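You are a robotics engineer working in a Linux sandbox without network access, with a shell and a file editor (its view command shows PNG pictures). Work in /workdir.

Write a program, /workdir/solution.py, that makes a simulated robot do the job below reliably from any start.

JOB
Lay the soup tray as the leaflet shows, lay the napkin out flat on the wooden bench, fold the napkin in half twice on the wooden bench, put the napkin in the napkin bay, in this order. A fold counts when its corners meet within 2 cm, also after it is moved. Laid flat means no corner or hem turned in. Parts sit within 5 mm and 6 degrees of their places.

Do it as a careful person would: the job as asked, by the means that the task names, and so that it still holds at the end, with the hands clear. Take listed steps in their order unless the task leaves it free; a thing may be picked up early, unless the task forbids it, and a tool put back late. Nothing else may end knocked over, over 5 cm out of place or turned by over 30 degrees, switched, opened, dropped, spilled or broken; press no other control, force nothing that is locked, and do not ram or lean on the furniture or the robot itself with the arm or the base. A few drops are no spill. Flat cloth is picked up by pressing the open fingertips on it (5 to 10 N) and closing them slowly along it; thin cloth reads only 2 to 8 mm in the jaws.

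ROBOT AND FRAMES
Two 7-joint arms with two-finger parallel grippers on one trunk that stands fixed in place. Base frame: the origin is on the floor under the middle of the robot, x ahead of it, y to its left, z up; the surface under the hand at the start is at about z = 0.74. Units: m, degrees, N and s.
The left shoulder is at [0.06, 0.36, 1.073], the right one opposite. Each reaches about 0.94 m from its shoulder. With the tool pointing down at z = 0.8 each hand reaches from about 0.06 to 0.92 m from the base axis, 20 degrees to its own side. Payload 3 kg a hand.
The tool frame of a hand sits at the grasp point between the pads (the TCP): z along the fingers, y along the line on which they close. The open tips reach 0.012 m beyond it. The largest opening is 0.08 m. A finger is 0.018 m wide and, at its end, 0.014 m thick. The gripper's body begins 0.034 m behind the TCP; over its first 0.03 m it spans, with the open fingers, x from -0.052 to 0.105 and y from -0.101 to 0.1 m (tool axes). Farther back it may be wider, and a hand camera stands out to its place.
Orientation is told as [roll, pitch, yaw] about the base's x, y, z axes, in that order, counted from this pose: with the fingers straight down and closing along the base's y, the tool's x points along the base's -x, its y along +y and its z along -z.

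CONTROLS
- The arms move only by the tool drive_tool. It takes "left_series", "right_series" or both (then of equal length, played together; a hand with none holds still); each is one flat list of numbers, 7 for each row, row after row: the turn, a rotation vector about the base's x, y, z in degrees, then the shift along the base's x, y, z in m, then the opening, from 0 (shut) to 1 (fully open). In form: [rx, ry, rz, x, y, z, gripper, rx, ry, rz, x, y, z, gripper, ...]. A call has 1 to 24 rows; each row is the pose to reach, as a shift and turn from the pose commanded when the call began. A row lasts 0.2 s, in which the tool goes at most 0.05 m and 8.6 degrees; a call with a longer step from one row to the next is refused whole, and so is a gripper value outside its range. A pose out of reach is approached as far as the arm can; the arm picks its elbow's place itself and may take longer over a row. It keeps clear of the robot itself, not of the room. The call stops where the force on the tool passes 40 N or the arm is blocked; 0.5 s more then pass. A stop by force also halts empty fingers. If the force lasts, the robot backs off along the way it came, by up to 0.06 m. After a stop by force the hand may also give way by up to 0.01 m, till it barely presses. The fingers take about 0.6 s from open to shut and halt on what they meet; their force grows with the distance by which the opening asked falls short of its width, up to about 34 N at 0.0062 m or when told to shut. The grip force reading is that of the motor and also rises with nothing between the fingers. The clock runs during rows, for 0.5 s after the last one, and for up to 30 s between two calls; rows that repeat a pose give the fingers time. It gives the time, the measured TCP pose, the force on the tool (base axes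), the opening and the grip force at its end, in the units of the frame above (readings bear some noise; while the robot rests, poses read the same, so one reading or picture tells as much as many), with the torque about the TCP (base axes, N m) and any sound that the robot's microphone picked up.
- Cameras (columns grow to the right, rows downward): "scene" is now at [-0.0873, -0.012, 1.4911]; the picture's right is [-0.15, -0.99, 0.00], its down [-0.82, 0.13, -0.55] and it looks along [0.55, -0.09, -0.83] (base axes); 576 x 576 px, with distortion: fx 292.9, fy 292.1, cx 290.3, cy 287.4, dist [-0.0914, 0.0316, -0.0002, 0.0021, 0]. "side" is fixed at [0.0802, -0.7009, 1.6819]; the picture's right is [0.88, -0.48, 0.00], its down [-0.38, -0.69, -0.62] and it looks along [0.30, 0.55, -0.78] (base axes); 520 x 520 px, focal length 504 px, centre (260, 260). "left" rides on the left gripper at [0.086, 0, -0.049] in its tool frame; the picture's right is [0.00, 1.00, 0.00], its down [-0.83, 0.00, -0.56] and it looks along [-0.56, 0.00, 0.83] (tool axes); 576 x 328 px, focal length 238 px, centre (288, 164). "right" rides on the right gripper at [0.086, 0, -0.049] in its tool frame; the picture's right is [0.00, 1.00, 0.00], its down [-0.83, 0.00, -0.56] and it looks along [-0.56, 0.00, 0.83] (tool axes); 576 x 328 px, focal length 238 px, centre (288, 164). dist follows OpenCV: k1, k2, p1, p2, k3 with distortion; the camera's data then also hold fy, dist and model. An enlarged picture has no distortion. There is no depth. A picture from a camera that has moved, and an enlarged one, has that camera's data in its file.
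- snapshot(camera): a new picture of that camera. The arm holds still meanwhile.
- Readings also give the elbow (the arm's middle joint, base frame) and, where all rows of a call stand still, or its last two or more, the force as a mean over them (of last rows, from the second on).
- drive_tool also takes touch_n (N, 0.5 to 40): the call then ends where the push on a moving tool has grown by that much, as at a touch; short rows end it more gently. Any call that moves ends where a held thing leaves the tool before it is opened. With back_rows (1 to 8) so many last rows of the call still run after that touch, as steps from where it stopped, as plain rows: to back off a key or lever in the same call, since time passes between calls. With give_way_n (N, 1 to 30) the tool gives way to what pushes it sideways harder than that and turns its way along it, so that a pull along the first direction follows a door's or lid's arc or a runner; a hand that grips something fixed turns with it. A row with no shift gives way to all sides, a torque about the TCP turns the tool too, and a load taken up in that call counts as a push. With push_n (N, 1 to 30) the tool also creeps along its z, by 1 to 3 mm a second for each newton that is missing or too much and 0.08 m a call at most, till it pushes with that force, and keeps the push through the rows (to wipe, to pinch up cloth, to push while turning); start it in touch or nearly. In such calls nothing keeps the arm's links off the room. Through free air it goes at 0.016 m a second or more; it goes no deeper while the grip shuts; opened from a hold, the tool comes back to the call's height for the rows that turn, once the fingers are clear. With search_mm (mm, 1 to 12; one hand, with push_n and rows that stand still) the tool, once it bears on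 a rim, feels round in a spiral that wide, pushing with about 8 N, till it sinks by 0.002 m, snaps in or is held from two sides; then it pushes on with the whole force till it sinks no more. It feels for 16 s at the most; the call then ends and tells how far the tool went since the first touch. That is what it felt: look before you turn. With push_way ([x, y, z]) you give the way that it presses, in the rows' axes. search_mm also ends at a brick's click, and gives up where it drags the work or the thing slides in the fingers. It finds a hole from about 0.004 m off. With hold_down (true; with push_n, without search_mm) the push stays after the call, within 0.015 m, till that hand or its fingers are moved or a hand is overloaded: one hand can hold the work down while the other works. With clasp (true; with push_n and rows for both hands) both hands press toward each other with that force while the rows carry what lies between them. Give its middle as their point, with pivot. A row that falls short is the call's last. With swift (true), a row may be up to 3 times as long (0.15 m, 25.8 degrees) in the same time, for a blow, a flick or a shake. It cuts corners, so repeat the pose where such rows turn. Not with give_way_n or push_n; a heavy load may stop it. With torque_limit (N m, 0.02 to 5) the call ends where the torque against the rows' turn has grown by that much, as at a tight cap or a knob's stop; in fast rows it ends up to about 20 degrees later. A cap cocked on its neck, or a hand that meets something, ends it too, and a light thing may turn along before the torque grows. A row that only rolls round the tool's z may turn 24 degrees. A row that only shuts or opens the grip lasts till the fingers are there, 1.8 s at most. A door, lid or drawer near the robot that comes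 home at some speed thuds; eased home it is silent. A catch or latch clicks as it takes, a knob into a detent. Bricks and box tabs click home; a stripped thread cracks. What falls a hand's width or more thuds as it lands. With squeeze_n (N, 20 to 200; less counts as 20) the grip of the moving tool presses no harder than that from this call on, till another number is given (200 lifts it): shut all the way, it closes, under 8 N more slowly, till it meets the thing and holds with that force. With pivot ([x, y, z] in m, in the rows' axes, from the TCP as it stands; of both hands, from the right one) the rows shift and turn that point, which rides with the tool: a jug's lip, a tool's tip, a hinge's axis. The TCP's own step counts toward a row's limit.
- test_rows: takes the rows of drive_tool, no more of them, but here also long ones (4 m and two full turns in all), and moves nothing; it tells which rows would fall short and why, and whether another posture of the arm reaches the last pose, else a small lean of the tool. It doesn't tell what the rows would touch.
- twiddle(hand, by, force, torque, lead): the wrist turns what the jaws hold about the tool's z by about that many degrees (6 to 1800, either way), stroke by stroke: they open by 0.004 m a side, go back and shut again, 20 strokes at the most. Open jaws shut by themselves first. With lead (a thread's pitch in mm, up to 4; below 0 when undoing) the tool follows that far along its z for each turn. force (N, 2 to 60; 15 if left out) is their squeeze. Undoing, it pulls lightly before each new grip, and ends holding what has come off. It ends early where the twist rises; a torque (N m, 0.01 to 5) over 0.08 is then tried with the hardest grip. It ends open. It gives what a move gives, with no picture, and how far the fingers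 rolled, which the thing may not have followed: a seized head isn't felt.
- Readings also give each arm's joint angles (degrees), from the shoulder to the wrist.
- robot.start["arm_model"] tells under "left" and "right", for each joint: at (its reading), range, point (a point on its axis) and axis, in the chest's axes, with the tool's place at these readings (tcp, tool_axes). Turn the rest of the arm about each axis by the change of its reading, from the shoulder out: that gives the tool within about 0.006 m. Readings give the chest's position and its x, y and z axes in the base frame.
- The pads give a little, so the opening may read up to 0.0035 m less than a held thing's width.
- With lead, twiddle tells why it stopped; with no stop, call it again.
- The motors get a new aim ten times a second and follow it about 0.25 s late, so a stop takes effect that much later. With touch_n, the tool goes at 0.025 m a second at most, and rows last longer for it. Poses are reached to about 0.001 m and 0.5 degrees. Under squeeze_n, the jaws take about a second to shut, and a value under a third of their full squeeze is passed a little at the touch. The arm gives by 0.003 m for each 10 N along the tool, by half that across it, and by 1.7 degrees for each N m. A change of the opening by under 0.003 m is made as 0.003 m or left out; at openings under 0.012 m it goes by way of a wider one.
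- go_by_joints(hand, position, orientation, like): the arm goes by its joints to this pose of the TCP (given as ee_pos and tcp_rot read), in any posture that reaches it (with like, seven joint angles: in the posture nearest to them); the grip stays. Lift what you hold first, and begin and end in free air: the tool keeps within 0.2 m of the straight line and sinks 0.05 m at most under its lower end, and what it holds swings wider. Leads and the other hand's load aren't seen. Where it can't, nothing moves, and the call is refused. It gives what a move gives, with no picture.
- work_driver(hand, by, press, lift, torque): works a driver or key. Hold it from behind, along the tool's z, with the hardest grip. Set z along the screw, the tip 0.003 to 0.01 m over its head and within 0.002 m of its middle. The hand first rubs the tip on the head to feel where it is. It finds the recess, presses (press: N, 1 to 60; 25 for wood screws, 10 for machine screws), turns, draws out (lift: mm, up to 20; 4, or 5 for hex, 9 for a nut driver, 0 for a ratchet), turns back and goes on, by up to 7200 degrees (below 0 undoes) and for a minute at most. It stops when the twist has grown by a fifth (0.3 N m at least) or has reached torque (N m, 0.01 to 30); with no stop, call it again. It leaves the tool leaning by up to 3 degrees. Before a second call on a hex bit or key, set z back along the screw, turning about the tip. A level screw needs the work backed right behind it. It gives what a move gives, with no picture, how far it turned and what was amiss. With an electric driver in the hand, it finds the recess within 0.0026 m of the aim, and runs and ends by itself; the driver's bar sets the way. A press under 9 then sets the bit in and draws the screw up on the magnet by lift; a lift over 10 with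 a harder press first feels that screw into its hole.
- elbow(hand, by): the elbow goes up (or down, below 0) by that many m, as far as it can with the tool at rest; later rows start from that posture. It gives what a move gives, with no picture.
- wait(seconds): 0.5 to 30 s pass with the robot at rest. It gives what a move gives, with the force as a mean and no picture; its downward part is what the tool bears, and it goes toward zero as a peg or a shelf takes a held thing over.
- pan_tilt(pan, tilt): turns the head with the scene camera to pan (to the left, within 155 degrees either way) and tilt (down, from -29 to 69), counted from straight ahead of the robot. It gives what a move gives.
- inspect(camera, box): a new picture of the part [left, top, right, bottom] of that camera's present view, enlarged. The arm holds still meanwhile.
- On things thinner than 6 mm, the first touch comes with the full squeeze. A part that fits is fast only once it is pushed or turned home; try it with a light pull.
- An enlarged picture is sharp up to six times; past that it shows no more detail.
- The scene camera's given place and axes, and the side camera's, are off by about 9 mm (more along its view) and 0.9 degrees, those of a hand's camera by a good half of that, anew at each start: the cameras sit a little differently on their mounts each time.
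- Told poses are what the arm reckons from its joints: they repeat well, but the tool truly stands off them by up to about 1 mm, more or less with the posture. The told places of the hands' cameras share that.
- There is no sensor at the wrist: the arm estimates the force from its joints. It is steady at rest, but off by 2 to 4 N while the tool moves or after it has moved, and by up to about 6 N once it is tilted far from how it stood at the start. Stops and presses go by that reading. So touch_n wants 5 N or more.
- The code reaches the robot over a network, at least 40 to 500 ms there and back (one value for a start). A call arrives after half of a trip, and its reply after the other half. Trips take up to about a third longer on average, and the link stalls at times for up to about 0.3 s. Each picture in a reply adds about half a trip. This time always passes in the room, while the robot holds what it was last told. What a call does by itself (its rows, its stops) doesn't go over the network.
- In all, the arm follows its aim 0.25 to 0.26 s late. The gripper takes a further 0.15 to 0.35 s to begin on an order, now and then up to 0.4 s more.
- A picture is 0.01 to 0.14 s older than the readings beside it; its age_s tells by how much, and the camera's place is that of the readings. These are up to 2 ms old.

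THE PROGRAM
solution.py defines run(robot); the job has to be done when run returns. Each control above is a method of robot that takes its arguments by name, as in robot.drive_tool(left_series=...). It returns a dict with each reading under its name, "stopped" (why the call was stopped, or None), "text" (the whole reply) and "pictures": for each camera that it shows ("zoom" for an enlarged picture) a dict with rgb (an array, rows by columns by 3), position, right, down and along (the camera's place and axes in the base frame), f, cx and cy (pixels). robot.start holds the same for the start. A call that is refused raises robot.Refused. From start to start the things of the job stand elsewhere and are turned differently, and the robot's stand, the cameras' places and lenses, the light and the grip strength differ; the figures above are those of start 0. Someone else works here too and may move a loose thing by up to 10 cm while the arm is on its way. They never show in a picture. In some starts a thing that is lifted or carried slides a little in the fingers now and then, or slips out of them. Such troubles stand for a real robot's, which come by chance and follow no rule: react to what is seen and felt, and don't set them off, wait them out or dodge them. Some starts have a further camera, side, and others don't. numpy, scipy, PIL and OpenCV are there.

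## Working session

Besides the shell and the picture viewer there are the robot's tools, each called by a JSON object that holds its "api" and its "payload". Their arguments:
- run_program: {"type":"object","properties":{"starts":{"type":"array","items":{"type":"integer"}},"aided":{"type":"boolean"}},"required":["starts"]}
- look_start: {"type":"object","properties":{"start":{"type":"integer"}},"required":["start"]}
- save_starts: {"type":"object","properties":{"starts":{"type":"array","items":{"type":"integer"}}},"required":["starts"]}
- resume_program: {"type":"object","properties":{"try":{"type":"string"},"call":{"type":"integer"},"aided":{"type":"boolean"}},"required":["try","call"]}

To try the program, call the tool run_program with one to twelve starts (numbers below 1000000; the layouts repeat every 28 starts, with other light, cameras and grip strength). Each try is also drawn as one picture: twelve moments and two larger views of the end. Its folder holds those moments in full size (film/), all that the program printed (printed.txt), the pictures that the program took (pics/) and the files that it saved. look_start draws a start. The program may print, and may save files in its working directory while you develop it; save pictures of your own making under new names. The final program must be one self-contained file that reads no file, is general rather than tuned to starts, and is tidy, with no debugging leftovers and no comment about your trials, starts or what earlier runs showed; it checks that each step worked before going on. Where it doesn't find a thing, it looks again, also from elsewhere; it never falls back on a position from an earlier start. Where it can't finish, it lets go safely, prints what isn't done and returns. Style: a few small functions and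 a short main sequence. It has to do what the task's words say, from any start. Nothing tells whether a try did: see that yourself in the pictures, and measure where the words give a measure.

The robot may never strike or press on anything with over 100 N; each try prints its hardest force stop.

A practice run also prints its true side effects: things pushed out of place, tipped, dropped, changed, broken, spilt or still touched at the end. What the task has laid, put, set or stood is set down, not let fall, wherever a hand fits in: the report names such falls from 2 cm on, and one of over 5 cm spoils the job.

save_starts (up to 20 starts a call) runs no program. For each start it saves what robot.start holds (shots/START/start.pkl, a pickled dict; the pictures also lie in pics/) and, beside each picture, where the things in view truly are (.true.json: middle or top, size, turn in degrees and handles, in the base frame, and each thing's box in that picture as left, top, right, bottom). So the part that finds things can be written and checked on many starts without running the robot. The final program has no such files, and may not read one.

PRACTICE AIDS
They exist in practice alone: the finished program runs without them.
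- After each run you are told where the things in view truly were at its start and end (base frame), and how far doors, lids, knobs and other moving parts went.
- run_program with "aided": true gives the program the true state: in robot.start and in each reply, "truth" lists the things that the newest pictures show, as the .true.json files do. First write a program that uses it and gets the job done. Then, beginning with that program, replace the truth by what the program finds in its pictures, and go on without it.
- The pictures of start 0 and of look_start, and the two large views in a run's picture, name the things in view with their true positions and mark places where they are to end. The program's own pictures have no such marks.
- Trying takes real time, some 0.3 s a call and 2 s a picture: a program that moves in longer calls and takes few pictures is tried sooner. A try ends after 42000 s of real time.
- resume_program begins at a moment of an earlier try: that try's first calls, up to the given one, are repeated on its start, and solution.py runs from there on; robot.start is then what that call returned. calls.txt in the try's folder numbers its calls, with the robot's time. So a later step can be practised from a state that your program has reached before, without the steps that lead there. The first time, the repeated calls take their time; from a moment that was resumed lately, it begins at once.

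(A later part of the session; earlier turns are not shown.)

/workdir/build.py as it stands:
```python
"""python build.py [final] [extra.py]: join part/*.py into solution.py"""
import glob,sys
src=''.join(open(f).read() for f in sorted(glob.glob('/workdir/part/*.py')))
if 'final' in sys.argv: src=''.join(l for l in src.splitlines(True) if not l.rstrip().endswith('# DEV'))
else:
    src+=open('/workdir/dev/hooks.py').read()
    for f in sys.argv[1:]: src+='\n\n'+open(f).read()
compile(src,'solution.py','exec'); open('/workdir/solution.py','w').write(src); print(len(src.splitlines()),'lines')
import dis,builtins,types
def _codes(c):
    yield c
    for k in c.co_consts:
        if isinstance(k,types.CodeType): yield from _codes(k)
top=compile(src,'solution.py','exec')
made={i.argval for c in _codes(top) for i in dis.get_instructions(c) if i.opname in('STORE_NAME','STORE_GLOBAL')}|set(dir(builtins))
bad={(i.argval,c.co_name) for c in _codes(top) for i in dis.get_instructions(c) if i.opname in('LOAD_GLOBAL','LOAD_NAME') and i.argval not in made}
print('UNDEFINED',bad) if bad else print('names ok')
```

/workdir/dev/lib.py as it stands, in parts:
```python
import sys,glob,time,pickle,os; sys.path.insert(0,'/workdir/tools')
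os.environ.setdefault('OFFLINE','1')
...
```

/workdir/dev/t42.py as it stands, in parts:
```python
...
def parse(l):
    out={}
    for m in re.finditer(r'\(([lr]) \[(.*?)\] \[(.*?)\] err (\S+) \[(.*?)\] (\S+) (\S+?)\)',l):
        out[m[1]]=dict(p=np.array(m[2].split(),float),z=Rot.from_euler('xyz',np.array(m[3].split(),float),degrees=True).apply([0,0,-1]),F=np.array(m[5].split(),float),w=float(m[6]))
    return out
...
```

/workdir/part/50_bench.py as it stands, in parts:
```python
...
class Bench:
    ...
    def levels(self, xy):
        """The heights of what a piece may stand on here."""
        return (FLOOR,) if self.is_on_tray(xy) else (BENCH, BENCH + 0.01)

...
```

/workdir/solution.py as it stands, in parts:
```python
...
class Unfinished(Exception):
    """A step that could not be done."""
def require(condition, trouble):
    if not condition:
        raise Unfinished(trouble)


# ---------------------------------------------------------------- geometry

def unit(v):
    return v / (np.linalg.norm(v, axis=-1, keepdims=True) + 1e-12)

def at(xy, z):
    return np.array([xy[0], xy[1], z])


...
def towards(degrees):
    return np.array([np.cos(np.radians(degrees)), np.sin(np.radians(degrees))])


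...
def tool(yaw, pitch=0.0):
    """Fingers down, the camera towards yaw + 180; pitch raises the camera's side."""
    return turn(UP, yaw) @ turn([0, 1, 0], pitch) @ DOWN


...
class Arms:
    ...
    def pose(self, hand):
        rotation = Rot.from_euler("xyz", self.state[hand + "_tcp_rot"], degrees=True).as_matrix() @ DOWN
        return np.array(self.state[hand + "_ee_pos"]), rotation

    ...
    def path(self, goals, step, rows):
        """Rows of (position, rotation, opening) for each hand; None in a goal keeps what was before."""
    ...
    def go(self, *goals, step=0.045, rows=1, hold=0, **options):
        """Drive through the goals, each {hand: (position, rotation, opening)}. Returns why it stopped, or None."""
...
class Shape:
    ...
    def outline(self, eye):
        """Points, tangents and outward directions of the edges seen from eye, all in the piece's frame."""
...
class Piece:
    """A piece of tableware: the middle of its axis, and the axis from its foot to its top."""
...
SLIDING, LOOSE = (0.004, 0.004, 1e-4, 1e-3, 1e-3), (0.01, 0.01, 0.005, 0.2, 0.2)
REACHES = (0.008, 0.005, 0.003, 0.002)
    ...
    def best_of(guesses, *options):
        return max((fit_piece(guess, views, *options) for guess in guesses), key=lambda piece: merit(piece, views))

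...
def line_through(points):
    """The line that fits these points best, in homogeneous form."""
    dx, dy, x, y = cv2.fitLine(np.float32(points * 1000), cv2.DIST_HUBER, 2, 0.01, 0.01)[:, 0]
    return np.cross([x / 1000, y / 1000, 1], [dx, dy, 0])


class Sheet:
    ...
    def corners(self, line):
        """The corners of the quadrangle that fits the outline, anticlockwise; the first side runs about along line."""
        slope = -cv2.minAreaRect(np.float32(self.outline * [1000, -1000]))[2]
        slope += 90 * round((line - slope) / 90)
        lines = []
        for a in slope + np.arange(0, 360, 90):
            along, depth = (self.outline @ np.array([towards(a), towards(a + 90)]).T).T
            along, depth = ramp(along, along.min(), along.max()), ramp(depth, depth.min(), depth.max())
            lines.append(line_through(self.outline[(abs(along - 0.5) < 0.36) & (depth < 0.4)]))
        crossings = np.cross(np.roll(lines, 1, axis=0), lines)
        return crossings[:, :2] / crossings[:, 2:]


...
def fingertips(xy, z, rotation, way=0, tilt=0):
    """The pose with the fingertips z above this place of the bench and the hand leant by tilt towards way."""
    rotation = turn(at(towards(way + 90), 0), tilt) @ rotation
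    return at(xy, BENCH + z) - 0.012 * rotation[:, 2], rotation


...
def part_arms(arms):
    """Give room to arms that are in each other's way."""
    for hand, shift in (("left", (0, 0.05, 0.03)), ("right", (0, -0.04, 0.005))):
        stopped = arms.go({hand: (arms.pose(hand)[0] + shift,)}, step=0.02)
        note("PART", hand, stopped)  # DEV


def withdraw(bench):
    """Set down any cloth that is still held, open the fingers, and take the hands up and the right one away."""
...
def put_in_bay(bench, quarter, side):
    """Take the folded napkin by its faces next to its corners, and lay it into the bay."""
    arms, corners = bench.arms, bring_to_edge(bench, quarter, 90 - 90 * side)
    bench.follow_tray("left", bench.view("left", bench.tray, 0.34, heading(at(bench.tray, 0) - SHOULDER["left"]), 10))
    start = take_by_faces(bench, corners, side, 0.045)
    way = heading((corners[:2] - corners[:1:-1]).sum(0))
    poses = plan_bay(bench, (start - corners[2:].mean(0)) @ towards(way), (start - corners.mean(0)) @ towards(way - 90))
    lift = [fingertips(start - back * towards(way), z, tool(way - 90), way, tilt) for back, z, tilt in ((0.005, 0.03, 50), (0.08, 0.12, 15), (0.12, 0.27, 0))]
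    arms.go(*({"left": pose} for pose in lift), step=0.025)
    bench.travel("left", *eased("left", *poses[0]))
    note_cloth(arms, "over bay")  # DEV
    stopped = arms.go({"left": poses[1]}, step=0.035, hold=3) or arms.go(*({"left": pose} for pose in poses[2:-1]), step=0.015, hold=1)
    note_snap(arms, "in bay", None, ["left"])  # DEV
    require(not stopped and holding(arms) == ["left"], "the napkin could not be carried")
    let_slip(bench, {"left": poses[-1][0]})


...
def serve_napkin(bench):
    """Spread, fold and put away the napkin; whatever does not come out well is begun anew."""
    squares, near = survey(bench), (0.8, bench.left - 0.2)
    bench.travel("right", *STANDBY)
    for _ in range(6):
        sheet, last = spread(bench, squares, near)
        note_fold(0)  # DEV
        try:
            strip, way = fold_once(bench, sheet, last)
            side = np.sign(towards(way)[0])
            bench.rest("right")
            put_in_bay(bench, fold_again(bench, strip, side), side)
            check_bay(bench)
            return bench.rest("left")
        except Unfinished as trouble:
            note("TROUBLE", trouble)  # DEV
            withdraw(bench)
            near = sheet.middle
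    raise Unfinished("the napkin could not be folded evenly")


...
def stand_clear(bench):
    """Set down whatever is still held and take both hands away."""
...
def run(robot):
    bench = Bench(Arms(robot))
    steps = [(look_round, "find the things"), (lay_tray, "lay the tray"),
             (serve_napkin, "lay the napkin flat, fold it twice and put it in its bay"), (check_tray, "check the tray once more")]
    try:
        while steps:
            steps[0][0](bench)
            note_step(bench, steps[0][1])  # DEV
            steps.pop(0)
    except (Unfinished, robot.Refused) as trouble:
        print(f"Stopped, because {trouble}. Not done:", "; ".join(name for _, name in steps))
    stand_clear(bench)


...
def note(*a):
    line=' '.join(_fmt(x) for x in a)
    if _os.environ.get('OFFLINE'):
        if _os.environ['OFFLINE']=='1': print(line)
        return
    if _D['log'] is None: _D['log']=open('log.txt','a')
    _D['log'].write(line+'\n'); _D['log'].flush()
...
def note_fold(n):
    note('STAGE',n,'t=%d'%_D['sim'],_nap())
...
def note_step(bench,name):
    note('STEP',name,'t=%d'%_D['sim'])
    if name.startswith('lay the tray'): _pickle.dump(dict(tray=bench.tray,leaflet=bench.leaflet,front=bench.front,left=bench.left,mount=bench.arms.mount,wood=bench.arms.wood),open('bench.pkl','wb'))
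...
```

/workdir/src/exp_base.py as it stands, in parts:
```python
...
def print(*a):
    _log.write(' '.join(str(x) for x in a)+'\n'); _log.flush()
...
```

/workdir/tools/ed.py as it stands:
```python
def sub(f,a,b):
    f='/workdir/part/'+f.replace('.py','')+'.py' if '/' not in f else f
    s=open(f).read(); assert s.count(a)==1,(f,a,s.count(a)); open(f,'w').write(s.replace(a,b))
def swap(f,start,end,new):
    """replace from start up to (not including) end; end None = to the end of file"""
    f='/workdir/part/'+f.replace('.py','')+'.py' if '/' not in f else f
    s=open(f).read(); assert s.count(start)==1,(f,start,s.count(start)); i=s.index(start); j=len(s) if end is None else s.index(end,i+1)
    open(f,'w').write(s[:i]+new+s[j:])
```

```bash
cd /workdir; cat part/82_spreading*; head -c 900 runs/111_start56/calls.txt; ls runs/111_start56 runs/111_start56/pics | head -20
```

```text
# ---------------------------------------------------------------- spreading the napkin

# A corner bends about CREASE from its tip. The way of the fingers that unbend it: how far in from there, and how high.
CREASE = 0.0134
LEAF = [(0, 0.045), (0, 0.0025), (0.008, 0.029), (0.05, 0.06), (0.1, 0.04), (0.11, 0.016)]


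def sides_of(corners):
    return np.linalg.norm(np.roll(corners, -1, 0) - corners, axis=1)


def flaws(sheet):
    """The worst flaw of the nearly flat napkin's outline, where 1 is the limit."""
    corners, hems = sheet.corners(90), sheet.hems()
    apart = np.linalg.norm(corners[:, None] - sheet.outline, axis=2)
    tucked = 1 - uniform_filter1d(np.where(apart.min(0) > 0.035, hems, 1), 12, mode="wrap").min()
    notch = (((np.roll(sheet.outline, 7, 0) + np.roll(sheet.outline, -7, 0)) / 2 - sheet.outline) * -sheet.inward).sum(1).max()
    note("flat?", sheet.share, sides_of(corners), apart.min(1), hems.mean(), tucked, notch)  # DEV
    return max((1.02 - sheet.share) / 0.04, (SIDE - sides_of(corners).min()) / 0.013, apart.min(1).max() / 0.013,
               tucked / 0.55, notch / 0.0062, (1 - hems.mean()) / 0.1)


def look_at_corner(bench, xy, out):
    """The tip that the corner here should have and how far it falls short of that, as seen from a little outside."""
    def cost(option):
        span, spin = option
        return awkwardness(relief, {"left": viewpoint(target, span, yaw, 18, spin)}) + 20 * span - 0.2 * towards(yaw + spin + 30)[0]

    relief, target, yaw = bench.relief(), at(xy - 0.02 * out, BENCH), heading(-out)
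    span, spin = min(itertools.product((0.24, 0.3, 0.36, 0.44), range(0, 360, 20)), key=cost)
    sheet = Sheet(bench.view("left", target, span, yaw, 18, spin=spin).without(bench.pieces), xy, BENCH + 0.001)
    tip, gap = sheet.enlarged(bench.arms, target[:2], 0.07).bluntness(xy, out)
    note_ear(sheet.view, xy, tip, gap, out)  # DEV
    return tip, gap


def unbend(bench, tip, out):
    """Take a corner that stands up between the fingers and turn a leaf of the napkin over by it, which bends it the other way."""
    def leaf(hand, yaw, lean):
        return [{hand: fingertips(tip - (CREASE + run) * out, z + 0.00016 * abs(lean), tool(heading(out) + yaw, lean))} for run, z in LEAF]

    def cost(option):
        return max(awkwardness(relief, poses) for poses in leaf(*option)) + abs(option[2]) / 8 + 3 * (option[0] == "right")

    arms, relief = bench.arms, bench.relief()
    option = min(itertools.product(HANDS, (90, 270), (0, -10, 10, -20, 20)), key=cost)
    note("unbend", tip, option, cost(option))  # DEV
    require(cost(option) < 14, "the napkin's corner is out of reach")
    hand, (above, down, *way) = option[0], leaf(*option)
    if hand == "right":
        bench.rest("left")
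    hover(bench, above, 0.028)
    require(not arms.go(down, step=0.01, hold=1), "the hand cannot get to the napkin")
    arms.go({hand: (None, None, 0.008)}, rows=5)
    arms.shut([hand])
    note_cloth(arms, "ear shut")  # DEV
    require(holding(arms), "the napkin's corner is turned under")
    arms.go(*way, step=0.015, hold=2)
    arms.go(*way[::-1], step=0.015, hold=1)
    arms.go({hand: (None, None, 0.03)}, rows=3, hold=1)
    withdraw(bench)


def mend_corner(bench, xy, out, limit):
    """Unbend this corner if it falls short by more than limit. Returns where it ends if it is seen to lie flat, else None."""
    try:
        for tries_left in (2, 1, 0):
            tip, gap = look_at_corner(bench, xy, out)
            if gap < limit or gap > 0.017 or not tries_left:
                return tip - gap * out if gap < limit else None
            unbend(bench, tip, out)
    except Unfinished as trouble:
        note("TROUBLE", trouble)  # DEV
        withdraw(bench)


def examine(bench, sheet, lenience):
    """Mend the nearly flat napkin's corners. Returns the napkin, the corners that stay turned in, and whether it is fit to be folded."""
    corners = sheet.corners(90)
    tips = [mend_corner(bench, xy, unit(xy - corners.mean(0)), 0.007 + lenience / 200) for xy in corners]
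    sheet, ears = look_at_napkin(bench, sheet.middle), [xy for xy, tip in zip(corners, tips) if tip is None]
    if ears or sheet.share < 0.95:
        return sheet, ears, False
    slack = max(SIDE - sides_of(tips).min(), SIDE * 2 ** 0.5 - min(map(distance, tips[:2], tips[2:])))
    note("slack", slack, sides_of(tips), lenience)  # DEV
    is_in_reach = min(hold_effort(bench.relief(), hold) for hold in creases(sheet.corners(90))) < 14
    return sheet, ears, is_in_reach and flaws(sheet) < 1 + lenience and slack < 0.0062 + lenience / 80


def snug(sheet, hold):
    """The hold, moved across its line till each hand is at the edge of the cloth."""
    depths, inward = np.arange(-0.012, 0.03, 0.001), -towards(hold.way)
    left, right = (xy + depths[sheet.sample(sheet.mask, xy + depths[:, None] * inward).argmax()] * inward for xy in hold.ends.values())
    return Hold((left + right) / 2, hold.line + (heading(left - right) - hold.line + 180) % 360 - 180, hold.side, distance(left, right) / 2)


def choose_hold(bench, sheet, ease, failed, lays, ears):
    """The best hold on one hem: wide, at corners, and rather not on the hem that these last lays were made by or at a dog-ear.

    Returns it and the ways, counted from its line, that the corners in it face; or None.
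    """
    relief, points, count = bench.relief(), sheet.outline.copy(), len(sheet.outline)
    is_tip = np.zeros(count, bool)
    for k, point in sheet.tips().items():
        points[np.arange(k - 2, k + 3) % count], is_tip[np.arange(k - 2, k + 3) % count] = point, True
    first, steps = (index.ravel() for index in np.mgrid[0:count, 36:min(count // 2, 82) + 1])
    final = (first + steps) % count
    a, b = points[first], points[final]
    chords, along = np.linalg.norm(b - a, axis=1), unit(b - a)
    inward = along[:, ::-1] * [-1, 1]
    sums = np.cumsum(np.tile(np.maximum(sheet.hems(), 0.65 * sheet.grain()), 2))
    score = ramp((sums[first + steps - 5] - sums[first + 5]) / (steps - 10), 0.35, 0.9)
    score *= (0.004 * steps < 1.04 * chords) & (chords < 1.03 * SIDE)
    for end, index, way in ((a, first, 1), (b, final, -1)):
        score *= (unit(points[(index + 6 * way) % count] - end) * way * along).sum(1) > 0.93
        for depth in (0.012, PLEAT + FOOT + 0.008):
            score *= sheet.sample(sheet.mask, end + 0.008 * way * along + depth * inward) > 0
    is_whole = is_tip[first] & is_tip[final] & (abs(chords - SIDE) < 0.018)
    score = np.maximum(score, 0.7 * is_whole * (sheet.share > 0.85))
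    score *= chords + 0.07 * is_tip[first] * (is_tip[final] | (along @ towards(68) > 0)) + 0.07 * is_tip[final] + 0.2 * is_whole
    if lays:
        score *= np.where(inward @ towards(lays[-1].way) < -0.8, np.where(is_whole, 0.8, 0.55) ** len(lays), 1)
    for xy in ears:
        score *= np.where(np.minimum(*np.linalg.norm([a - xy, b - xy], axis=2)) < 0.05, 0.5, 1)
    for hold in failed:
        score *= (np.linalg.norm((a + b) / 2 - hold.middle, axis=1) > 0.025) | (abs(chords / 2 - INSET - hold.half) > 0.02)
    best, seen = (0.04, None), set()
    for k in np.argsort(-score)[:np.count_nonzero(score)]:
        if score[k] > best[0] and (key := (first[k] // 3, final[k] // 3)) not in seen:
            seen.add(key)
            hold = Hold.between(a[k], b[k], INSET)
            cost = hold_effort(relief, hold)
            value = score[k] * ease[hold.side, hold.half > 0.12] * (1 - cost / 28)
            if value > best[0] and cost < 20 and is_free(bench, relief, np.array([a[k], b[k]]), 0.005):
                best = value, (snug(sheet, hold), [90 + 90 * side * hold.side for side, index in ((-1, first[k]), (1, final[k])) if is_tip[index]])
    note("choice", best[0], best[1] and (str(best[1][0]), best[1][1], hold_effort(relief, best[1][0])), is_tip.sum() // 5)  # DEV
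    return best[1]


def lay_crowding(relief, end):
    """How near the hands come to other things, the left wrist to its shoulder and the arms to each other, in a lay at this end."""
    steps = [*SLOPE[2:], (-0.03, 0.04, -34), *LANDING, (0.01, 0.008, 0, FULLY_OPEN)]
    crowding = max(relief.crowding(hand_points(step[3] if step[3:] else 0) @ rotation.T + position)
                   for step in steps for position, rotation in end.poses(*step).values())
    crowding += 4 * ramp(end.half, 0.12, 0.08) * ramp(end.line, 50, 20)
    return crowding + 60 * max(0.345 - off_left_shoulder(*end.poses(*SLOPE[-1])["left"]), 0)


def plan_lay(relief, squares, hold, corners):
    """The cost and place of the best lay by this hold: one that leaves the hem wanted next, that at a held corner, within reach."""
    options, wide, best = [], hold.half > 0.12, (np.inf, None)
    shifts = [(np.cos(np.radians(corners[0])), 0), (0, 5), (-1, 8)] if len(corners) == 1 else [(0, 0), (-1, 3)]
    for hems in squares:
        for way, (cost, hem, halving) in hems.items():
            folding = min(halving, hems[(way + 90) % 360][2] + 6)
            beside = min(hems[round(hem.line + a) % 360][0] for a in corners or (0, 180))
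            opposite = min(hems[(way + 180) % 360][0], 22)
            later = 0.5 * opposite + 0.5 * min(folding, 20) if wide else 0.2 * opposite + 0.5 * min(beside, 22)
            for shift, extra in shifts[:1 if wide else 3] if hem.side == hold.side and cost < 25 else ():
                end = hold.within(hem, shift)
                options.append((hold_effort(relief, end) + hang_effort(end, -SWEEP) + later + extra, (hem, shift)))
    for cost, place in sorted(options, key=lambda option: option[0]):
        if cost < best[0] and (crowding := max(lay_crowding(relief, end.within(*place)) for end in (hold, widest(hold)))) < 20:
            best = min(best, (cost + 2 * crowding, place), key=lambda option: option[0])
    note("ends", [(best[1] and str(hold.within(*best[1])), best[0])])  # DEV
    return best


def ease_of_lays(relief, squares):
    """How well, from 0 to 1, the napkin can be laid by a hem on either side of it, held narrowly or at full width."""
    return {(side, half > 0.12): ramp(plan_lay(relief, squares, Hold((0, 0), 90, side, half), [])[0], 75, 20)
            for side in (-1, 1) for half in (0.09, 0.139)}


def lay_by_two(bench, squares, hold, corners, over):
    """Lift the napkin by its hem and draw it out on the bench, with over on its other face. Returns where that hem lies now."""
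    arms, (cost, place) = bench.arms, plan_lay(bench.relief(), squares, hold.reversed() if over else hold, corners)
    require(cost < 70, "there is no room on the bench for the napkin")
    if len(corners) == 2 and hold.half > 0.125:
        hover(bench, hold.wider(-0.025).astride(0.08), GAPE)
        hold = aim_at_corners(bench, hold)
    else:
        hover(bench, hold.astride(0.045), GAPE)
    hold = take(arms, hold, towards(hold.way))
    hold = hold.reversed() if over else hold
    carry(arms, hold, hold.within(*place), -AMIDST, HANG)
    end = draw_taut(arms, hold.within(*place), -AMIDST).within(*place)
    shake(arms, end, -AMIDST)
    require(not arms.go(end.poses(-SWEEP, HANG), step=0.03, hold=2), "the napkin could not be carried")
    note_cloth(arms, "settled")  # DEV
    arms.go(*(end.poses(*step) for step in SLOPE), step=0.035)
    require(has_brought(arms, end.poses(*SLOPE[-1]), 0.025), "the napkin could not be drawn out")
    set_down(arms, end)
    return end


def kite_pose(head, way, back, z):
    """The left hand's pose so far back from where it lays the napkin's head."""
    return fingertips(head - back * towards(way), z, tool(way % 180 - 90))


def plan_kite(bench):
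    """The place and the way to which one hand best draws the napkin, so that both can then take a hem beside its head."""
    def cost(kite):
        head, way = kite
        right, left = head - 0.28 * towards(way + np.array([20, -20])).T
        hems = [min(hold_effort(relief, hem), 20) for hem in (Hold.between(right, head, 0.03), Hold.between(head, left, 0.03))]
        at_head, at_tail = (effort(relief, {"left": kite_pose(head, way, back, 0.01)}) for back in (0, 0.33))
        hanging = stretch("left", *eased("left", *kite_pose(head, way, 0.41, 0.41)))
        return sum(hems) + 2 * at_head + min(at_tail, 20) / 2 + 10 * hanging ** 2 + 6 * (way > 180)

    relief, shape = bench.relief(), np.array([(0.03, 0), (-0.12, 0.06), (-0.12, -0.06), (-0.25, 0.11), (-0.25, -0.11), (-0.33, -0.08), (-0.39, 0)])
    kites = [(np.array([x, bench.left - y]), way) for x in np.arange(0.47, 0.8, 0.03) for y in np.arange(0.05, 0.5, 0.03)
             for way in (*range(30, 101, 10), *range(220, 281, 10))]
    kites = [(head, way) for head, way in kites if is_free(bench, relief, on_tray([*head, way], shape), 0.01)]
    require(kites, "there is no room on the bench for the napkin")
    note("kite", min(kites, key=cost), min(map(cost, kites)))  # DEV
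    return min(kites, key=cost)


def choose_pinch(bench, sheet, shunned):
    """The left hand's pose for a pinch at a corner of the cloth, or else at its edge, but on the tray in its middle."""
    def cost(option):
        xy, extra, (position, rotation) = option
        return (effort(relief, {"left": (position - 0.008 * UP, rotation)}) + relief.crowding(wrist_points("left", position, rotation))
                + extra - 10 * distance(xy, sheet.middle) + sum(8 * ramp(distance(xy, place), 0.16, 0.04) for place in shunned))

    relief, tips, options = bench.relief(), sheet.tips(), []
    places = [(sheet.outline[k] + 0.028 * sheet.inward[k], 4 * (k not in tips)) for k in [*tips, *range(0, len(sheet.outline), 6)]]
    if bench.is_on_tray(sheet.middle):
        places = [(sheet.middle + 0.02 * towards(a), 0) for a in range(0, 360, 45)]
    for xy, extra in places:
        if sheet.sample(sheet.mask, xy + 0.012 * towards(np.arange(0, 360, 60)).T).all() and xy[0] > bench.front + 0.03 and xy[1] < bench.left - 0.03:
            z, bearing = 0.016 + 0.008 * bench.is_on_tray(xy), heading(xy - SHOULDER["left"][:2])
            options += [(xy, extra + abs(lean) / 20, fingertips(xy, z, tool(bearing + yaw, lean)))
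                        for yaw, lean in ((0, 0), (-60, 0), (-120, 0), (60, 0), (0, -12), (0, -20), (0, 14), (0, 26), (-170, 20), (-170, 30))]
    require(options, "the napkin lies where it cannot be picked up")
    note("by one", min(map(cost, options)), min(options, key=cost)[:2])  # DEV
    return min(options, key=cost)[2]


def lay_by_one(bench, pose, head, way):
    """Lift the napkin with the left hand and draw it out along way, up to the place for its head."""
    arms, length = bench.arms, 0.39
    hover(bench, {"left": pose}, 0.04)
    pinch(arms, ["left"], np.zeros(2))
    middle = head - length / 2 * towards(way)
    lift = [(pose[0] + (length + 0.03 if bench.is_on_tray(pose[0]) else 0.1) * UP, pose[1]),
            (at(pose[0][:2] + 0.3 * (middle - pose[0][:2]), BENCH + length + 0.05), pose[1])]
    slope = [kite_pose(head, way, z, z) for z in (length + 0.02, 0.3, 0.2, 0.1, 0.008)]
    stopped = arms.go(*({"left": eased("left", *step)} for step in lift + slope[:1]), step=0.04, hold=2)
    require(not stopped and not arms.go(*({"left": eased("left", *step)} for step in slope[1:]), step=0.04), "the napkin could not be carried")
    press(arms, ["left"])
    work_fingers(arms, ["left"], 0.04, np.zeros(2))


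def spread(bench, squares, near):
    """Lay the napkin out again and again, each time by a longer stretch of hem, till it lies flat.

    A corner that keeps turning under is brought to the top by turning the napkin over.
    Returns the napkin and the hold on the hem that was laid last, if any.
    """
    (head, way), ease = plan_kite(bench), ease_of_lays(bench.relief(), squares)
    holds, shunned, lays, most, stalled, eared = [], [], [], 0, 0, False
    for tries in range(80):
        sheet = look_at_napkin(bench, near)
        sheet, ears, is_flat = examine(bench, sheet, 0.4 * ramp(tries, 14, 30)) if sheet.share > 0.95 else (sheet, [], False)
        if is_flat:
            return sheet, lays[-1] if lays else None
        require(_D["sim"] < _D.get("limit", 1e9), "out of practice time")  # DEV
        most, stalled = (sheet.share, 0) if sheet.share > most + 0.05 else (most, stalled + (not holds))
        over = bool(ears and eared) and len(holds) < 3
        eases = {(-side if over else side, wide): value for (side, wide), value in ease.items()}
        choice = choose_hold(bench, sheet, eases, holds[:-2], lays, ears) if stalled < (10 if sheet.share > 0.8 else 4) else None
        try:
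            if choice:
                holds.append(choice[0])
                note("OVER", over, eared)  # DEV
                end = lay_by_two(bench, squares, *choice, over)
                lays = lays + [end] if lays and towards(choice[0].way) @ towards(lays[-1].way) > 0.8 else [end]
                holds, shunned, near = [], [], end.middle - SIDE / 2 * towards(end.way)
                eared, most = (False, 0) if over else (eared or bool(ears), most)
            else:
                pose = choose_pinch(bench, sheet, shunned)
                shunned.append(pose[0])
                lay_by_one(bench, pose, head, way)
                holds, shunned, lays, near, most, eared = [], [head], [], head - 0.16 * towards(way), 0, False
        except Unfinished as trouble:
            note("TROUBLE", trouble)  # DEV
            near = sheet.middle
        withdraw(bench)
    raise Unfinished("the napkin could not be laid flat")
1 2.5 s drive_tool
2 4.5 s drive_tool
3 4.7 s snapshot
4 10.0 s drive_tool
5 10.1 s snapshot
6 15.7 s drive_tool
7 15.9 s snapshot
8 19.0 s drive_tool
9 19.2 s snapshot
10 20.5 s drive_tool
11 20.7 s snapshot
12 23.6 s drive_tool
13 27.1 s drive_tool
14 27.2 s snapshot
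15 32.0 s drive_tool
16 32.2 s snapshot
17 37.8 s drive_tool
18 37.9 s snapshot
19 40.6 s drive_tool
20 40.8 s snapshot
21 43.4 s drive_tool
22 43.5 s snapshot
23 48.4 s drive_tool
24 48.5 s snapshot
25 53.0 s drive_tool
26 53.1 s snapshot
27 56.1 s drive_tool
28 56.3 s snapshot
29 68.7 s drive_tool
30 70.7 s drive_tool
31 70.9 s snapshot
32 74.6 s drive_tool
33 74.7 s snapshot
34 77.7 s drive_tool
35 77.8 s snapshot
36 81.4 s drive_tool
37 81.5 s snapshot
38 85.0 s drive_tool
39 85.1 s snapshot
40 86.9 s drive_tool
41 88.1 s drive_tool
42 89.7 s drive_tool
43 91.0 s drive_tool
44 92.6 s drive_tool
45 95.7 s drive_tool
46 runs/111_start56:
calls.txt
film
film.png
pics
printed.txt
solution.py

runs/111_start56/pics:
000_left.json
000_left.png
000_right.json
000_right.png
000_scene.json
000_scene.png
000_side.json
000_side.png
003_left.json
003_left.png
006_left.json
```

```bash
cd /workdir; python - <<'EOF'
import sys; sys.path.insert(0,'/workdir/tools')
from ed import *
sub('70_napkin','''            lines.append(line_through(self.outline[(abs(along - 0.5) < 0.36) & (depth < 0.4)]))''','''            amid = abs(along - 0.5) < 0.36
            lines.append(line_through(self.outline[amid & (depth < depth[amid].min() + 0.4)]))''')
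sub('82_spreading','np.mgrid[0:count, 36:min(count // 2, 82) + 1]','np.mgrid[0:count, 36:np.clip(count // 2, 36, 82) + 1]')
sub('82_spreading','''    except Unfinished as trouble:
        note("TROUBLE", trouble)  # DEV
        withdraw(bench)
''','''    except Unfinished as trouble:
        report(bench, f"A corner stays as it is, because {trouble}.")
        note("TROUBLE", trouble)  # DEV
        withdraw(bench)
''')
sub('82_spreading','''            note("TROUBLE", trouble)  # DEV
            near = sheet.middle
''','''            report(bench, f"Trying again, because {trouble}.")
            note("TROUBLE", trouble)  # DEV
            near = sheet.middle
''')
sub('85_folding','''            note("TROUBLE", trouble)  # DEV
            withdraw(bench)
''','''            report(bench, f"Spreading the napkin anew, because {trouble}.")
            note("TROUBLE", trouble)  # DEV
            withdraw(bench)
''')
sub('85_folding','''        note_fold(0)  # DEV
''','''        report(bench, "The napkin lies flat.")
        note_fold(0)  # DEV
''')
sub('10_basics','''        raise Unfinished(trouble)

''','''        raise Unfinished(trouble)


def report(bench, news):
    print(f"{bench.arms.state['time_s']:.0f} s: {news}")

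''')
sub('90_main','''            note_step(bench, steps[0][1])  # DEV
            steps.pop(0)
    except (Unfinished, robot.Refused) as trouble:
        print(f"Stopped, because {trouble}. Not done:", "; ".join(name for _, name in steps))
    stand_clear(bench)''','''            note_step(bench, steps[0][1])  # DEV
            report(bench, f"Done: {steps.pop(0)[1]}.")
    except (Unfinished, robot.Refused) as trouble:
        report(bench, f"Stopped, because {trouble}. Not done: {'; '.join(name for _, name in steps)}.")
    finally:
        stand_clear(bench)''')
EOF
python build.py final; python - <<'EOF'
import ast,re,collections
src=open('/workdir/solution.py').read(); t=ast.parse(src)
defs=[n.name for n in ast.walk(t) if isinstance(n,(ast.FunctionDef,ast.ClassDef))]
for n in t.body:
    if isinstance(n,ast.Assign):
        for x in ast.walk(n.targets[0]):
            if isinstance(x,ast.Name): defs.append(x.id)
    if isinstance(n,(ast.Import,ast.ImportFrom)): defs+=[a.asname or a.name for a in n.names]
words=collections.Counter(re.findall(r'\w+',src))
print('unused',[d for d in defs if words[d]<2])
for f in ast.walk(t):
    if isinstance(f,ast.FunctionDef):
        st={x.id for x in ast.walk(f) if isinstance(x,ast.Name) and isinstance(x.ctx,ast.Store)}|{a.arg for a in f.args.args}|{h.name for h in ast.walk(f) if isinstance(h,ast.ExceptHandler) and h.name}
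        ld={x.id for x in ast.walk(f) if isinstance(x,ast.Name) and isinstance(x.ctx,ast.Load)}
        u=st-ld-{'_','self'}
        if u: print(f.name,u)
print([ (i+1,len(l)) for i,l in enumerate(src.splitlines()) if len(l)>150])
print(re.findall(r'.*(?:note|DEV|_D\b|truth|open\().*',src))
EOF
cat part/40_ware* part/45_find*
```

```text
2138 lines
names ok
unused []
part_arms {'stopped'}
[(689, 153), (696, 156), (2065, 158)]
['    def note_clutter(self, views):', '            self.note_clutter(views)']


# ---------------------------------------------------------------- the tableware

class Shape:
    """A turned piece, given by its cross-section (radius, height in mm), from the foot round to the inside."""

    def __init__(self, section, inner_edges=False, mouth=0):
        corners = np.array(section) / 1000
        self.radius, self.height = corners.max(0)
        self.inner_edges, self.mouth = inner_edges, mouth / 1000
        self.section = np.vstack([np.linspace(a, b, int(np.linalg.norm(b - a) / 0.006) + 1, endpoint=False)
                                  for a, b in zip(corners, corners[1:])] + [corners[-1:]])
        self.ring = np.c_[towards(np.arange(0, 360, 7.5)).T, np.zeros(48)]
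        radii, heights = self.section.T[:, :, None, None]
        self.skin = radii * self.ring + (heights - self.height / 2) * UP
        self.round = np.broadcast_to(np.cross(UP, self.ring), self.skin.shape)
        self.slope = unit(np.diff(self.skin, axis=0))
        self.normal = np.cross(self.round[1:], self.slope)
        self.sharp = (self.normal[1:] * self.normal[:-1]).sum(-1) < 0.3
        self.solid = cv2.fillPoly(np.zeros((300, 240), np.uint8), [np.int32(corners * 4000 + [0, 4])], 1)
        self.solid = cv2.erode(self.solid, np.ones((3, 3)))

    def holds(self, points):
        rows = np.clip((points[..., 2] + self.height / 2) * 4000 + 4.5, 0, 299).astype(int)
        return self.solid[rows, np.minimum(np.hypot(points[..., 0], points[..., 1]) * 4000 + 0.5, 239).astype(int)] > 0

    def outline(self, eye):
        """Points, tangents and outward directions of the edges seen from eye, all in the piece's frame."""
        front = ((eye - self.skin[:-1]) * self.normal).sum(-1) > 0
        rims = (front[1:] != front[:-1]) | (self.sharp & front[1:] & self.inner_edges)
        flanks = front != np.roll(front, 1, axis=1)
        points = np.vstack([self.skin[1:-1][rims], (self.skin[1:] + self.skin[:-1])[flanks] / 2])
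        tangents = np.vstack([self.round[1:-1][rims], self.slope[flanks]])
        outward = np.vstack([(self.normal[1:] + self.normal[:-1])[rims], self.normal[flanks]])
        sight = np.arange(0.003, 2.2 * self.radius, 0.002)[:, None] * unit(eye - points)[:, None]
        seen = ~self.holds(points[:, None] + sight).any(1)
        if not self.inner_edges:
            seen &= ((outward * points)[:, :2].sum(1) > 0) & ~self.holds(points[:, None] - sight).any(1)
        return points[seen], tangents[seen], outward[seen]

    def opening(self):
        """The same for the edge of a vessel's dark mouth."""
        return self.mouth * self.ring + (self.height / 2 - 0.001) * UP, self.round[0], self.ring


SHAPES = {
    "coaster": Shape([(0, 0), (28.2, 0), (28.7, 15), (24.5, 15), (24, 10), (0, 10)], inner_edges=True),
    "stand": Shape([(0, 0), (44.2, 0), (45.5, 24), (38.6, 24), (37.2, 4), (0, 4)], inner_edges=True),
    "bowl": Shape([(0, 0), (28.5, 0), (31, 8), (33.5, 15), (42.5, 30), (47.6, 41), (50.3, 52), (51, 59), (49.5, 62),
                   (48, 60), (47, 48), (39, 31), (27, 10), (0, 6)], mouth=48),
    "lid": Shape([(0, 0), (42, 0), (42, 6), (51.4, 6), (51.8, 9), (30, 18), (9, 23), (9, 30), (13, 30), (13, 40),
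                  (11, 42), (0, 42)]),
    "dish": Shape([(0, 0), (16.2, 0), (20, 9), (23.3, 20), (24.4, 29), (24.2, 33), (23.2, 34), (22, 32), (20.5, 18),
                   (14, 5), (0, 5)], mouth=22.2),
    "shaker": Shape([(0, 0), (15.5, 0), (16.7, 1.5), (16.8, 38), (13, 48), (12.6, 56), (10.5, 58), (0, 58)]),
    "tumbler": Shape([(0, 0), (20.5, 0), (23.5, 9), (25.7, 25), (26.2, 50), (25.6, 68), (25, 72), (23.5, 71),
                      (23, 25), (18, 6), (0, 6)], mouth=24.2),
}


class Piece:
    """A piece of tableware: the middle of its axis, and the axis from its foot to its top."""

    def __init__(self, kind, middle, axis=UP):
        self.kind, self.shape, self.middle, self.axis = kind, SHAPES[kind], np.array(middle), unit(np.array(axis))
        self.axes, self.measured = swing(UP, self.axis), False

    def place(self, points):
        return points @ self.axes.T + self.middle

    def level(self, height):
        """The point of the axis that far above the foot."""
        return self.middle + (height - self.shape.height / 2) * self.axis

    def skin(self):
        return self.place(self.shape.skin[:, ::2].reshape(-1, 3))

    def tilt(self):
        return angle(self.axis, UP)

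    def lowest(self):
        return self.skin()[:, 2].min()

    def moved(self, position, rotation):
        """The piece as given in a frame with this pose, in the frame outside it."""
        return Piece(self.kind, rotation @ self.middle + position, rotation @ self.axis)

    def within(self, position, rotation):
        return Piece(self.kind, (self.middle - position) @ rotation, self.axis @ rotation)

    def nudged(self, x):
        return Piece(self.kind, self.middle + x[:3], self.axes @ [x[3], x[4], 1])


# How far a fit may move a piece in x, y, z and tilt, and how far from its outline edges are sought, round by round.
SLIDING, LOOSE = (0.004, 0.004, 1e-4, 1e-3, 1e-3), (0.01, 0.01, 0.005, 0.2, 0.2)
REACHES = (0.008, 0.005, 0.003, 0.002)


def colour_of(kind, view):
    """How much each pixel has the colour of this kind of piece, from 0 to 1."""
    red, yellow, light = view.tint[..., 0], view.tint[..., 1], view.light
    pale = ramp(red + yellow, -0.15, -0.35)
    if kind == "tumbler":
        share = ramp(red, 0.2, 0.35)
    elif kind == "coaster":
        share = ramp(red - 0.3 * yellow, 0.03, 0.09) * ramp(red, 0.35, 0.25) * ramp(light, -1.2, -0.8)
    elif kind == "stand":
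        share = ramp(yellow - 0.5 * red, 0.06, 0.15) * ramp(yellow, 0.52, 0.42) * ramp(light, -1.3, -0.9)
    elif kind == "shaker":
        share = pale * ramp(light, -0.5, -0.1)
    else:
        dark = np.maximum(ramp(light, -0.7, -1.2) * ramp(red - 0.4 * yellow, 0.22, 0.1), pale * ramp(light, -0.1, -0.5))
        share = np.maximum(ramp(light, -1.8, -2.4), dark * (0.75 if kind == "dish" else 1))
    return share.astype(np.float32)


def piece_edges(piece, view, reach):
    """Pairs of points in the piece's frame and the edges found for them. Glossy flanks count for less."""
    shape, eye = piece.shape, (view.eye - piece.middle) @ piece.axes
    lines = [(shape.outline(eye), darker_inside if piece.kind in ("bowl", "lid", "dish") else any_change)]
    if shape.mouth and unit(eye - shape.height / 2 * UP)[2] > 0.25:
        lines.append((shape.opening(), much_darker_inside))
    pairs = []
    for (points, tangents, outward), contrast in lines:
        edges = Edges(view, piece.place(points), tangents @ piece.axes.T, outward @ piece.axes.T, reach, contrast)
        edges.trust = np.where((points[:, 2] < shape.height / 2 - 0.009) & (shape.mouth > 0), 0.5, 1.0)
        pairs.append((points, edges))
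    return pairs


def robust_step(misses, weights, x, slack, tolerance):
    """The x that makes the weighted misses small, far ones counting for little, and stays within about slack of zero."""
    first = misses(x)
    slopes = np.array([(misses(x + step) - first) / 1e-4 for step in 1e-4 * np.eye(len(x))]).T
    hold, change = 1 / np.square(slack), np.zeros(len(x))
    for _ in range(6):
        w = weights / (1 + ((first + slopes @ change) / tolerance) ** 2)
        change = -np.linalg.solve(slopes.T @ (w[:, None] * slopes) + np.diag(hold), slopes.T @ (w * first) + hold * x)
    return x + change


def fit_piece(guess, views, slack, reaches=REACHES):
    """Move the piece onto its edges in the views; slack is how far each of place and tilt may give.

    The result's match is the share of its outline that lies on an edge.
    """
    def misses(x):
        moved = guess.nudged(x)
        return np.concatenate([e.misses(moved.place(points)) / e.view.scale(guess.middle) for points, e in found])

    views = [view for view in views if view.sample(np.ones_like(view.free), view.project(guess.skin())).mean() > 0.3]
    x, match = np.zeros(5), 0.0
    for reach in reaches if views else ():
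        found = [pair for view in views for pair in piece_edges(guess.nudged(x), view, reach)]
        weight, trust, shown = (np.concatenate([getattr(e, name) for _, e in found]) for name in ("weight", "trust", "shown"))
        x = robust_step(misses, (weight * trust) ** 2 * len(views) / max(len(weight), 30) / 1.5e-4 ** 2, x, slack, reach / 2.5)
        match = (ramp(abs(misses(x)), 0.0016, 0.0006) * weight).sum() / max(shown.sum(), 30)
    piece = guess.nudged(x)
    piece.match = match
    return piece


def coloured_share(piece, views):
    """The share of the piece's pixels that have its colour, less that of the pixels round it."""
    shares = []
    for view in views:
        inside = view.cover(piece.skin()) & view.free
        around = view.cover(piece.skin(), 4) & ~view.cover(piece.skin(), 1) & view.free
        if inside.sum() > 30 and around.any():
            colour = colour_of(piece.kind, view)
            shares.append(colour[inside > 0].mean() - 0.5 * (piece.kind != "stand") * colour[around > 0].mean())
    return np.mean(shares) if shares else 0.0


def likely_spots(kind, views, middle, size, count):
    """The places on the bench where a round patch of this kind's colour shows in all views."""
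    shape, pitch = SHAPES[kind], 0.003
    radius = {"shaker": 0.012, "stand": 0.0385}.get(kind, shape.radius)
    height = {"lid": 0.018, "shaker": 0.05}.get(kind, 0.8 * shape.height + 0.007)
    rings = np.hypot(*np.mgrid[-22:23, -22:23]) * pitch
    disc, rim = rings < radius, (rings > radius) & (rings < radius + 0.008)
    corner, cells = np.asarray(middle[:2]) - size / 2, (int(size / pitch),) * 2
    spots = []
    for z in (height, 0.02) if kind in ("shaker", "tumbler") else (height,):
        total, seen = 0, 0
        for view in views:
            colour = colour_of(kind, view) * (ramp(view.light, 0.3, -0.5) if kind == "stand" else 1)
            free = ground(view, view.free.astype(np.float32), BENCH + z, corner, cells, pitch)
            total, seen = total + free * ground(view, colour, BENCH + z, corner, cells, pitch), seen + free
        response = cv2.filter2D(total / np.maximum(seen, min(len(views), 1.5)), -1, disc / disc.sum() - 0.9 * rim / rim.sum())
        peaks = np.argwhere((response == cv2.dilate(response, np.ones((13, 13)))) & (response > 0.08))
        spots += [(response[i, j], *(corner + pitch * np.array([i, j]))) for i, j in peaks]
    return [np.array(spot[1:]) for spot in sorted(spots, reverse=True)[:count]]


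def mouth_darkness(piece, views):
    """How much darker a vessel's mouth is than the rest of it, in log brightness."""
    contrasts = []
    for view in views:
        mouth = view.cover(piece.place(piece.shape.opening()[0])) & view.free
        wall = view.cover(piece.skin(), 1) & view.free & ~mouth
        if mouth.sum() > 10 and wall.sum() > 10:
            contrasts.append((view.light[wall > 0].mean() - view.light[mouth > 0].mean()) * ((view.eye - piece.middle) @ piece.axis > 0))
    return np.mean(contrasts) if contrasts else 0.0


def merit(piece, views):
    return piece.match + (0.3 * mouth_darkness(piece, views) if piece.kind == "dish" else 0) - (piece.lowest() < BENCH - 0.005)


def best_fit(kind, xy, levels, views):
    """The piece near this place: upright if that fits about as well as leaning or, the small ones, on its side."""
    def best_of(guesses, *options):
        return max((fit_piece(guess, views, *options) for guess in guesses), key=lambda piece: merit(piece, views))

    shape = SHAPES[kind]
    shifts = [(0, 0)] + [0.008 * towards(a) for a in range(0, 360, 90)] * shape.inner_edges
    upright = best_of([Piece(kind, at(xy[:2] + shift, z + shape.height / 2)) for z in levels for shift in shifts], (0.01, 0.01, *SLIDING[2:]))
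    rises = {"dish": (0.45, 2.0), "shaker": (0.0,), "tumbler": (0.0,)}.get(kind, ())
    first = best_of([upright] + [Piece(kind, at(xy, levels[0] + 0.9 * shape.radius), at(towards(a), rise)) for a in range(0, 360, 45) for rise in rises],
                    LOOSE, (0.005, 0.004, 0.003) if kind == "dish" else REACHES)
    shakes = [[0, 0, 0, *0.3 * towards(a)] for a in range(0, 360, 90)] + [[*d * first.axis, 0, 0] for d in (-0.008, 0, 0.008)]
    guesses = [first.nudged(np.array(x)) for x in shakes] + [Piece(kind, first.middle, -first.axis)] * int(first.tilt() > 45)
    piece = best_of(guesses, LOOSE, REACHES[1:] if kind == "dish" else REACHES)
    if piece.tilt() < 30:
        upright = best_of([upright] + [Piece(kind, at(piece.middle, z + shape.height / 2)) for z in levels], SLIDING, REACHES[1:])
        note("   upright", kind, upright.match / (piece.match + 1e-9), piece.tilt(), piece.match, merit(upright, views) - merit(piece, views), piece.middle - upright.middle)  # DEV
        if upright.match > (0.91 if kind == "dish" else 0.85) * piece.match or (piece.tilt() < 4 and np.linalg.norm(piece.middle - upright.middle) < 0.005):
            piece = upright
    piece.colour = coloured_share(piece, views)
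    return piece


def convincing(piece, expected=False):
    """Whether edges and colour bear the piece out; it takes less where the piece was expected."""
    least = {"dish": (0.5, 0.55), "lid": (0.5, 0.6), "shaker": (0.5, 0.12)}.get(piece.kind, (0.38, 0.5))
    return np.all([piece.match, piece.colour] > np.multiply(least, 0.65 if expected else 1)) and piece.lowest() > BENCH - 0.007


def search_pieces(kind, count, views, bench, middle, size):
    """Up to count further pieces of this kind in a square of the bench."""
    def free(xy):
        clear = (distance(xy, p.middle) > 0.7 * (p.shape.radius + SHAPES[kind].radius) for p in bench.pieces + found)
        return bench.room(xy) and all(clear)

    views, found = [view.without(bench.pieces) for view in views], []
    spots = [xy for xy in likely_spots(kind, views, middle, size, 20) if free(xy)][:count + 2]
    for piece in sorted((best_fit(kind, xy, bench.levels(xy), views) for xy in spots), key=lambda p: -p.match - 0.5 * p.colour):
        note_piece("candidate", piece)  # DEV
        seen_twice = sum(view.sees(piece.skin()).mean() > 0.3 for view in views) > 1
        if len(found) < count and seen_twice and convincing(piece) and piece.lowest() < BENCH + 0.025 and free(piece.middle):
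            found.append(piece)
    return found
```

```bash
cd /workdir; python - <<'EOF'
import sys; sys.path.insert(0,'/workdir/tools')
from ed import *
sub('80_holding','''        stopped = arms.go({hand: (arms.pose(hand)[0] + shift,)}, step=0.02)
        note("PART", hand, stopped)  # DEV''','''        arms.go({hand: (arms.pose(hand)[0] + shift,)}, step=0.02)
        note("PART", hand, arms.state["stopped"])  # DEV''')
s=open('/workdir/part/50_bench.py').read().replace('note_clutter','enter_clutter'); open('/workdir/part/50_bench.py','w').write(s)
sub('45_find','''    first = best_of([upright] + [Piece(kind, at(xy, levels[0] + 0.9 * shape.radius), at(towards(a), rise)) for a in range(0, 360, 45) for rise in rises],
                    LOOSE, (0.005, 0.004, 0.003) if kind == "dish" else REACHES)''','''    lying = [Piece(kind, at(xy, levels[0] + 0.9 * shape.radius), at(towards(a), rise)) for a in range(0, 360, 45) for rise in rises]
    first = best_of([upright] + lying, LOOSE, (0.005, 0.004, 0.003) if kind == "dish" else REACHES)''')
sub('45_find','''        if upright.match > (0.91 if kind == "dish" else 0.85) * piece.match or (piece.tilt() < 4 and np.linalg.norm(piece.middle - upright.middle) < 0.005):''','''        is_alike = piece.tilt() < 4 and np.linalg.norm(piece.middle - upright.middle) < 0.005
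        if is_alike or upright.match > (0.91 if kind == "dish" else 0.85) * piece.match:''')
sub('85_folding','''    lift = [fingertips(start - back * towards(way), z, tool(way - 90), way, tilt) for back, z, tilt in ((0.005, 0.03, 50), (0.08, 0.12, 15), (0.12, 0.27, 0))]''','''    lift = [fingertips(start - back * towards(way), z, tool(way - 90), way, tilt)
            for back, z, tilt in ((0.005, 0.03, 50), (0.08, 0.12, 15), (0.12, 0.27, 0))]''')
EOF
python build.py final; cp solution.py final_115.py; cp -r part part_115
```

```text
2140 lines
names ok
```

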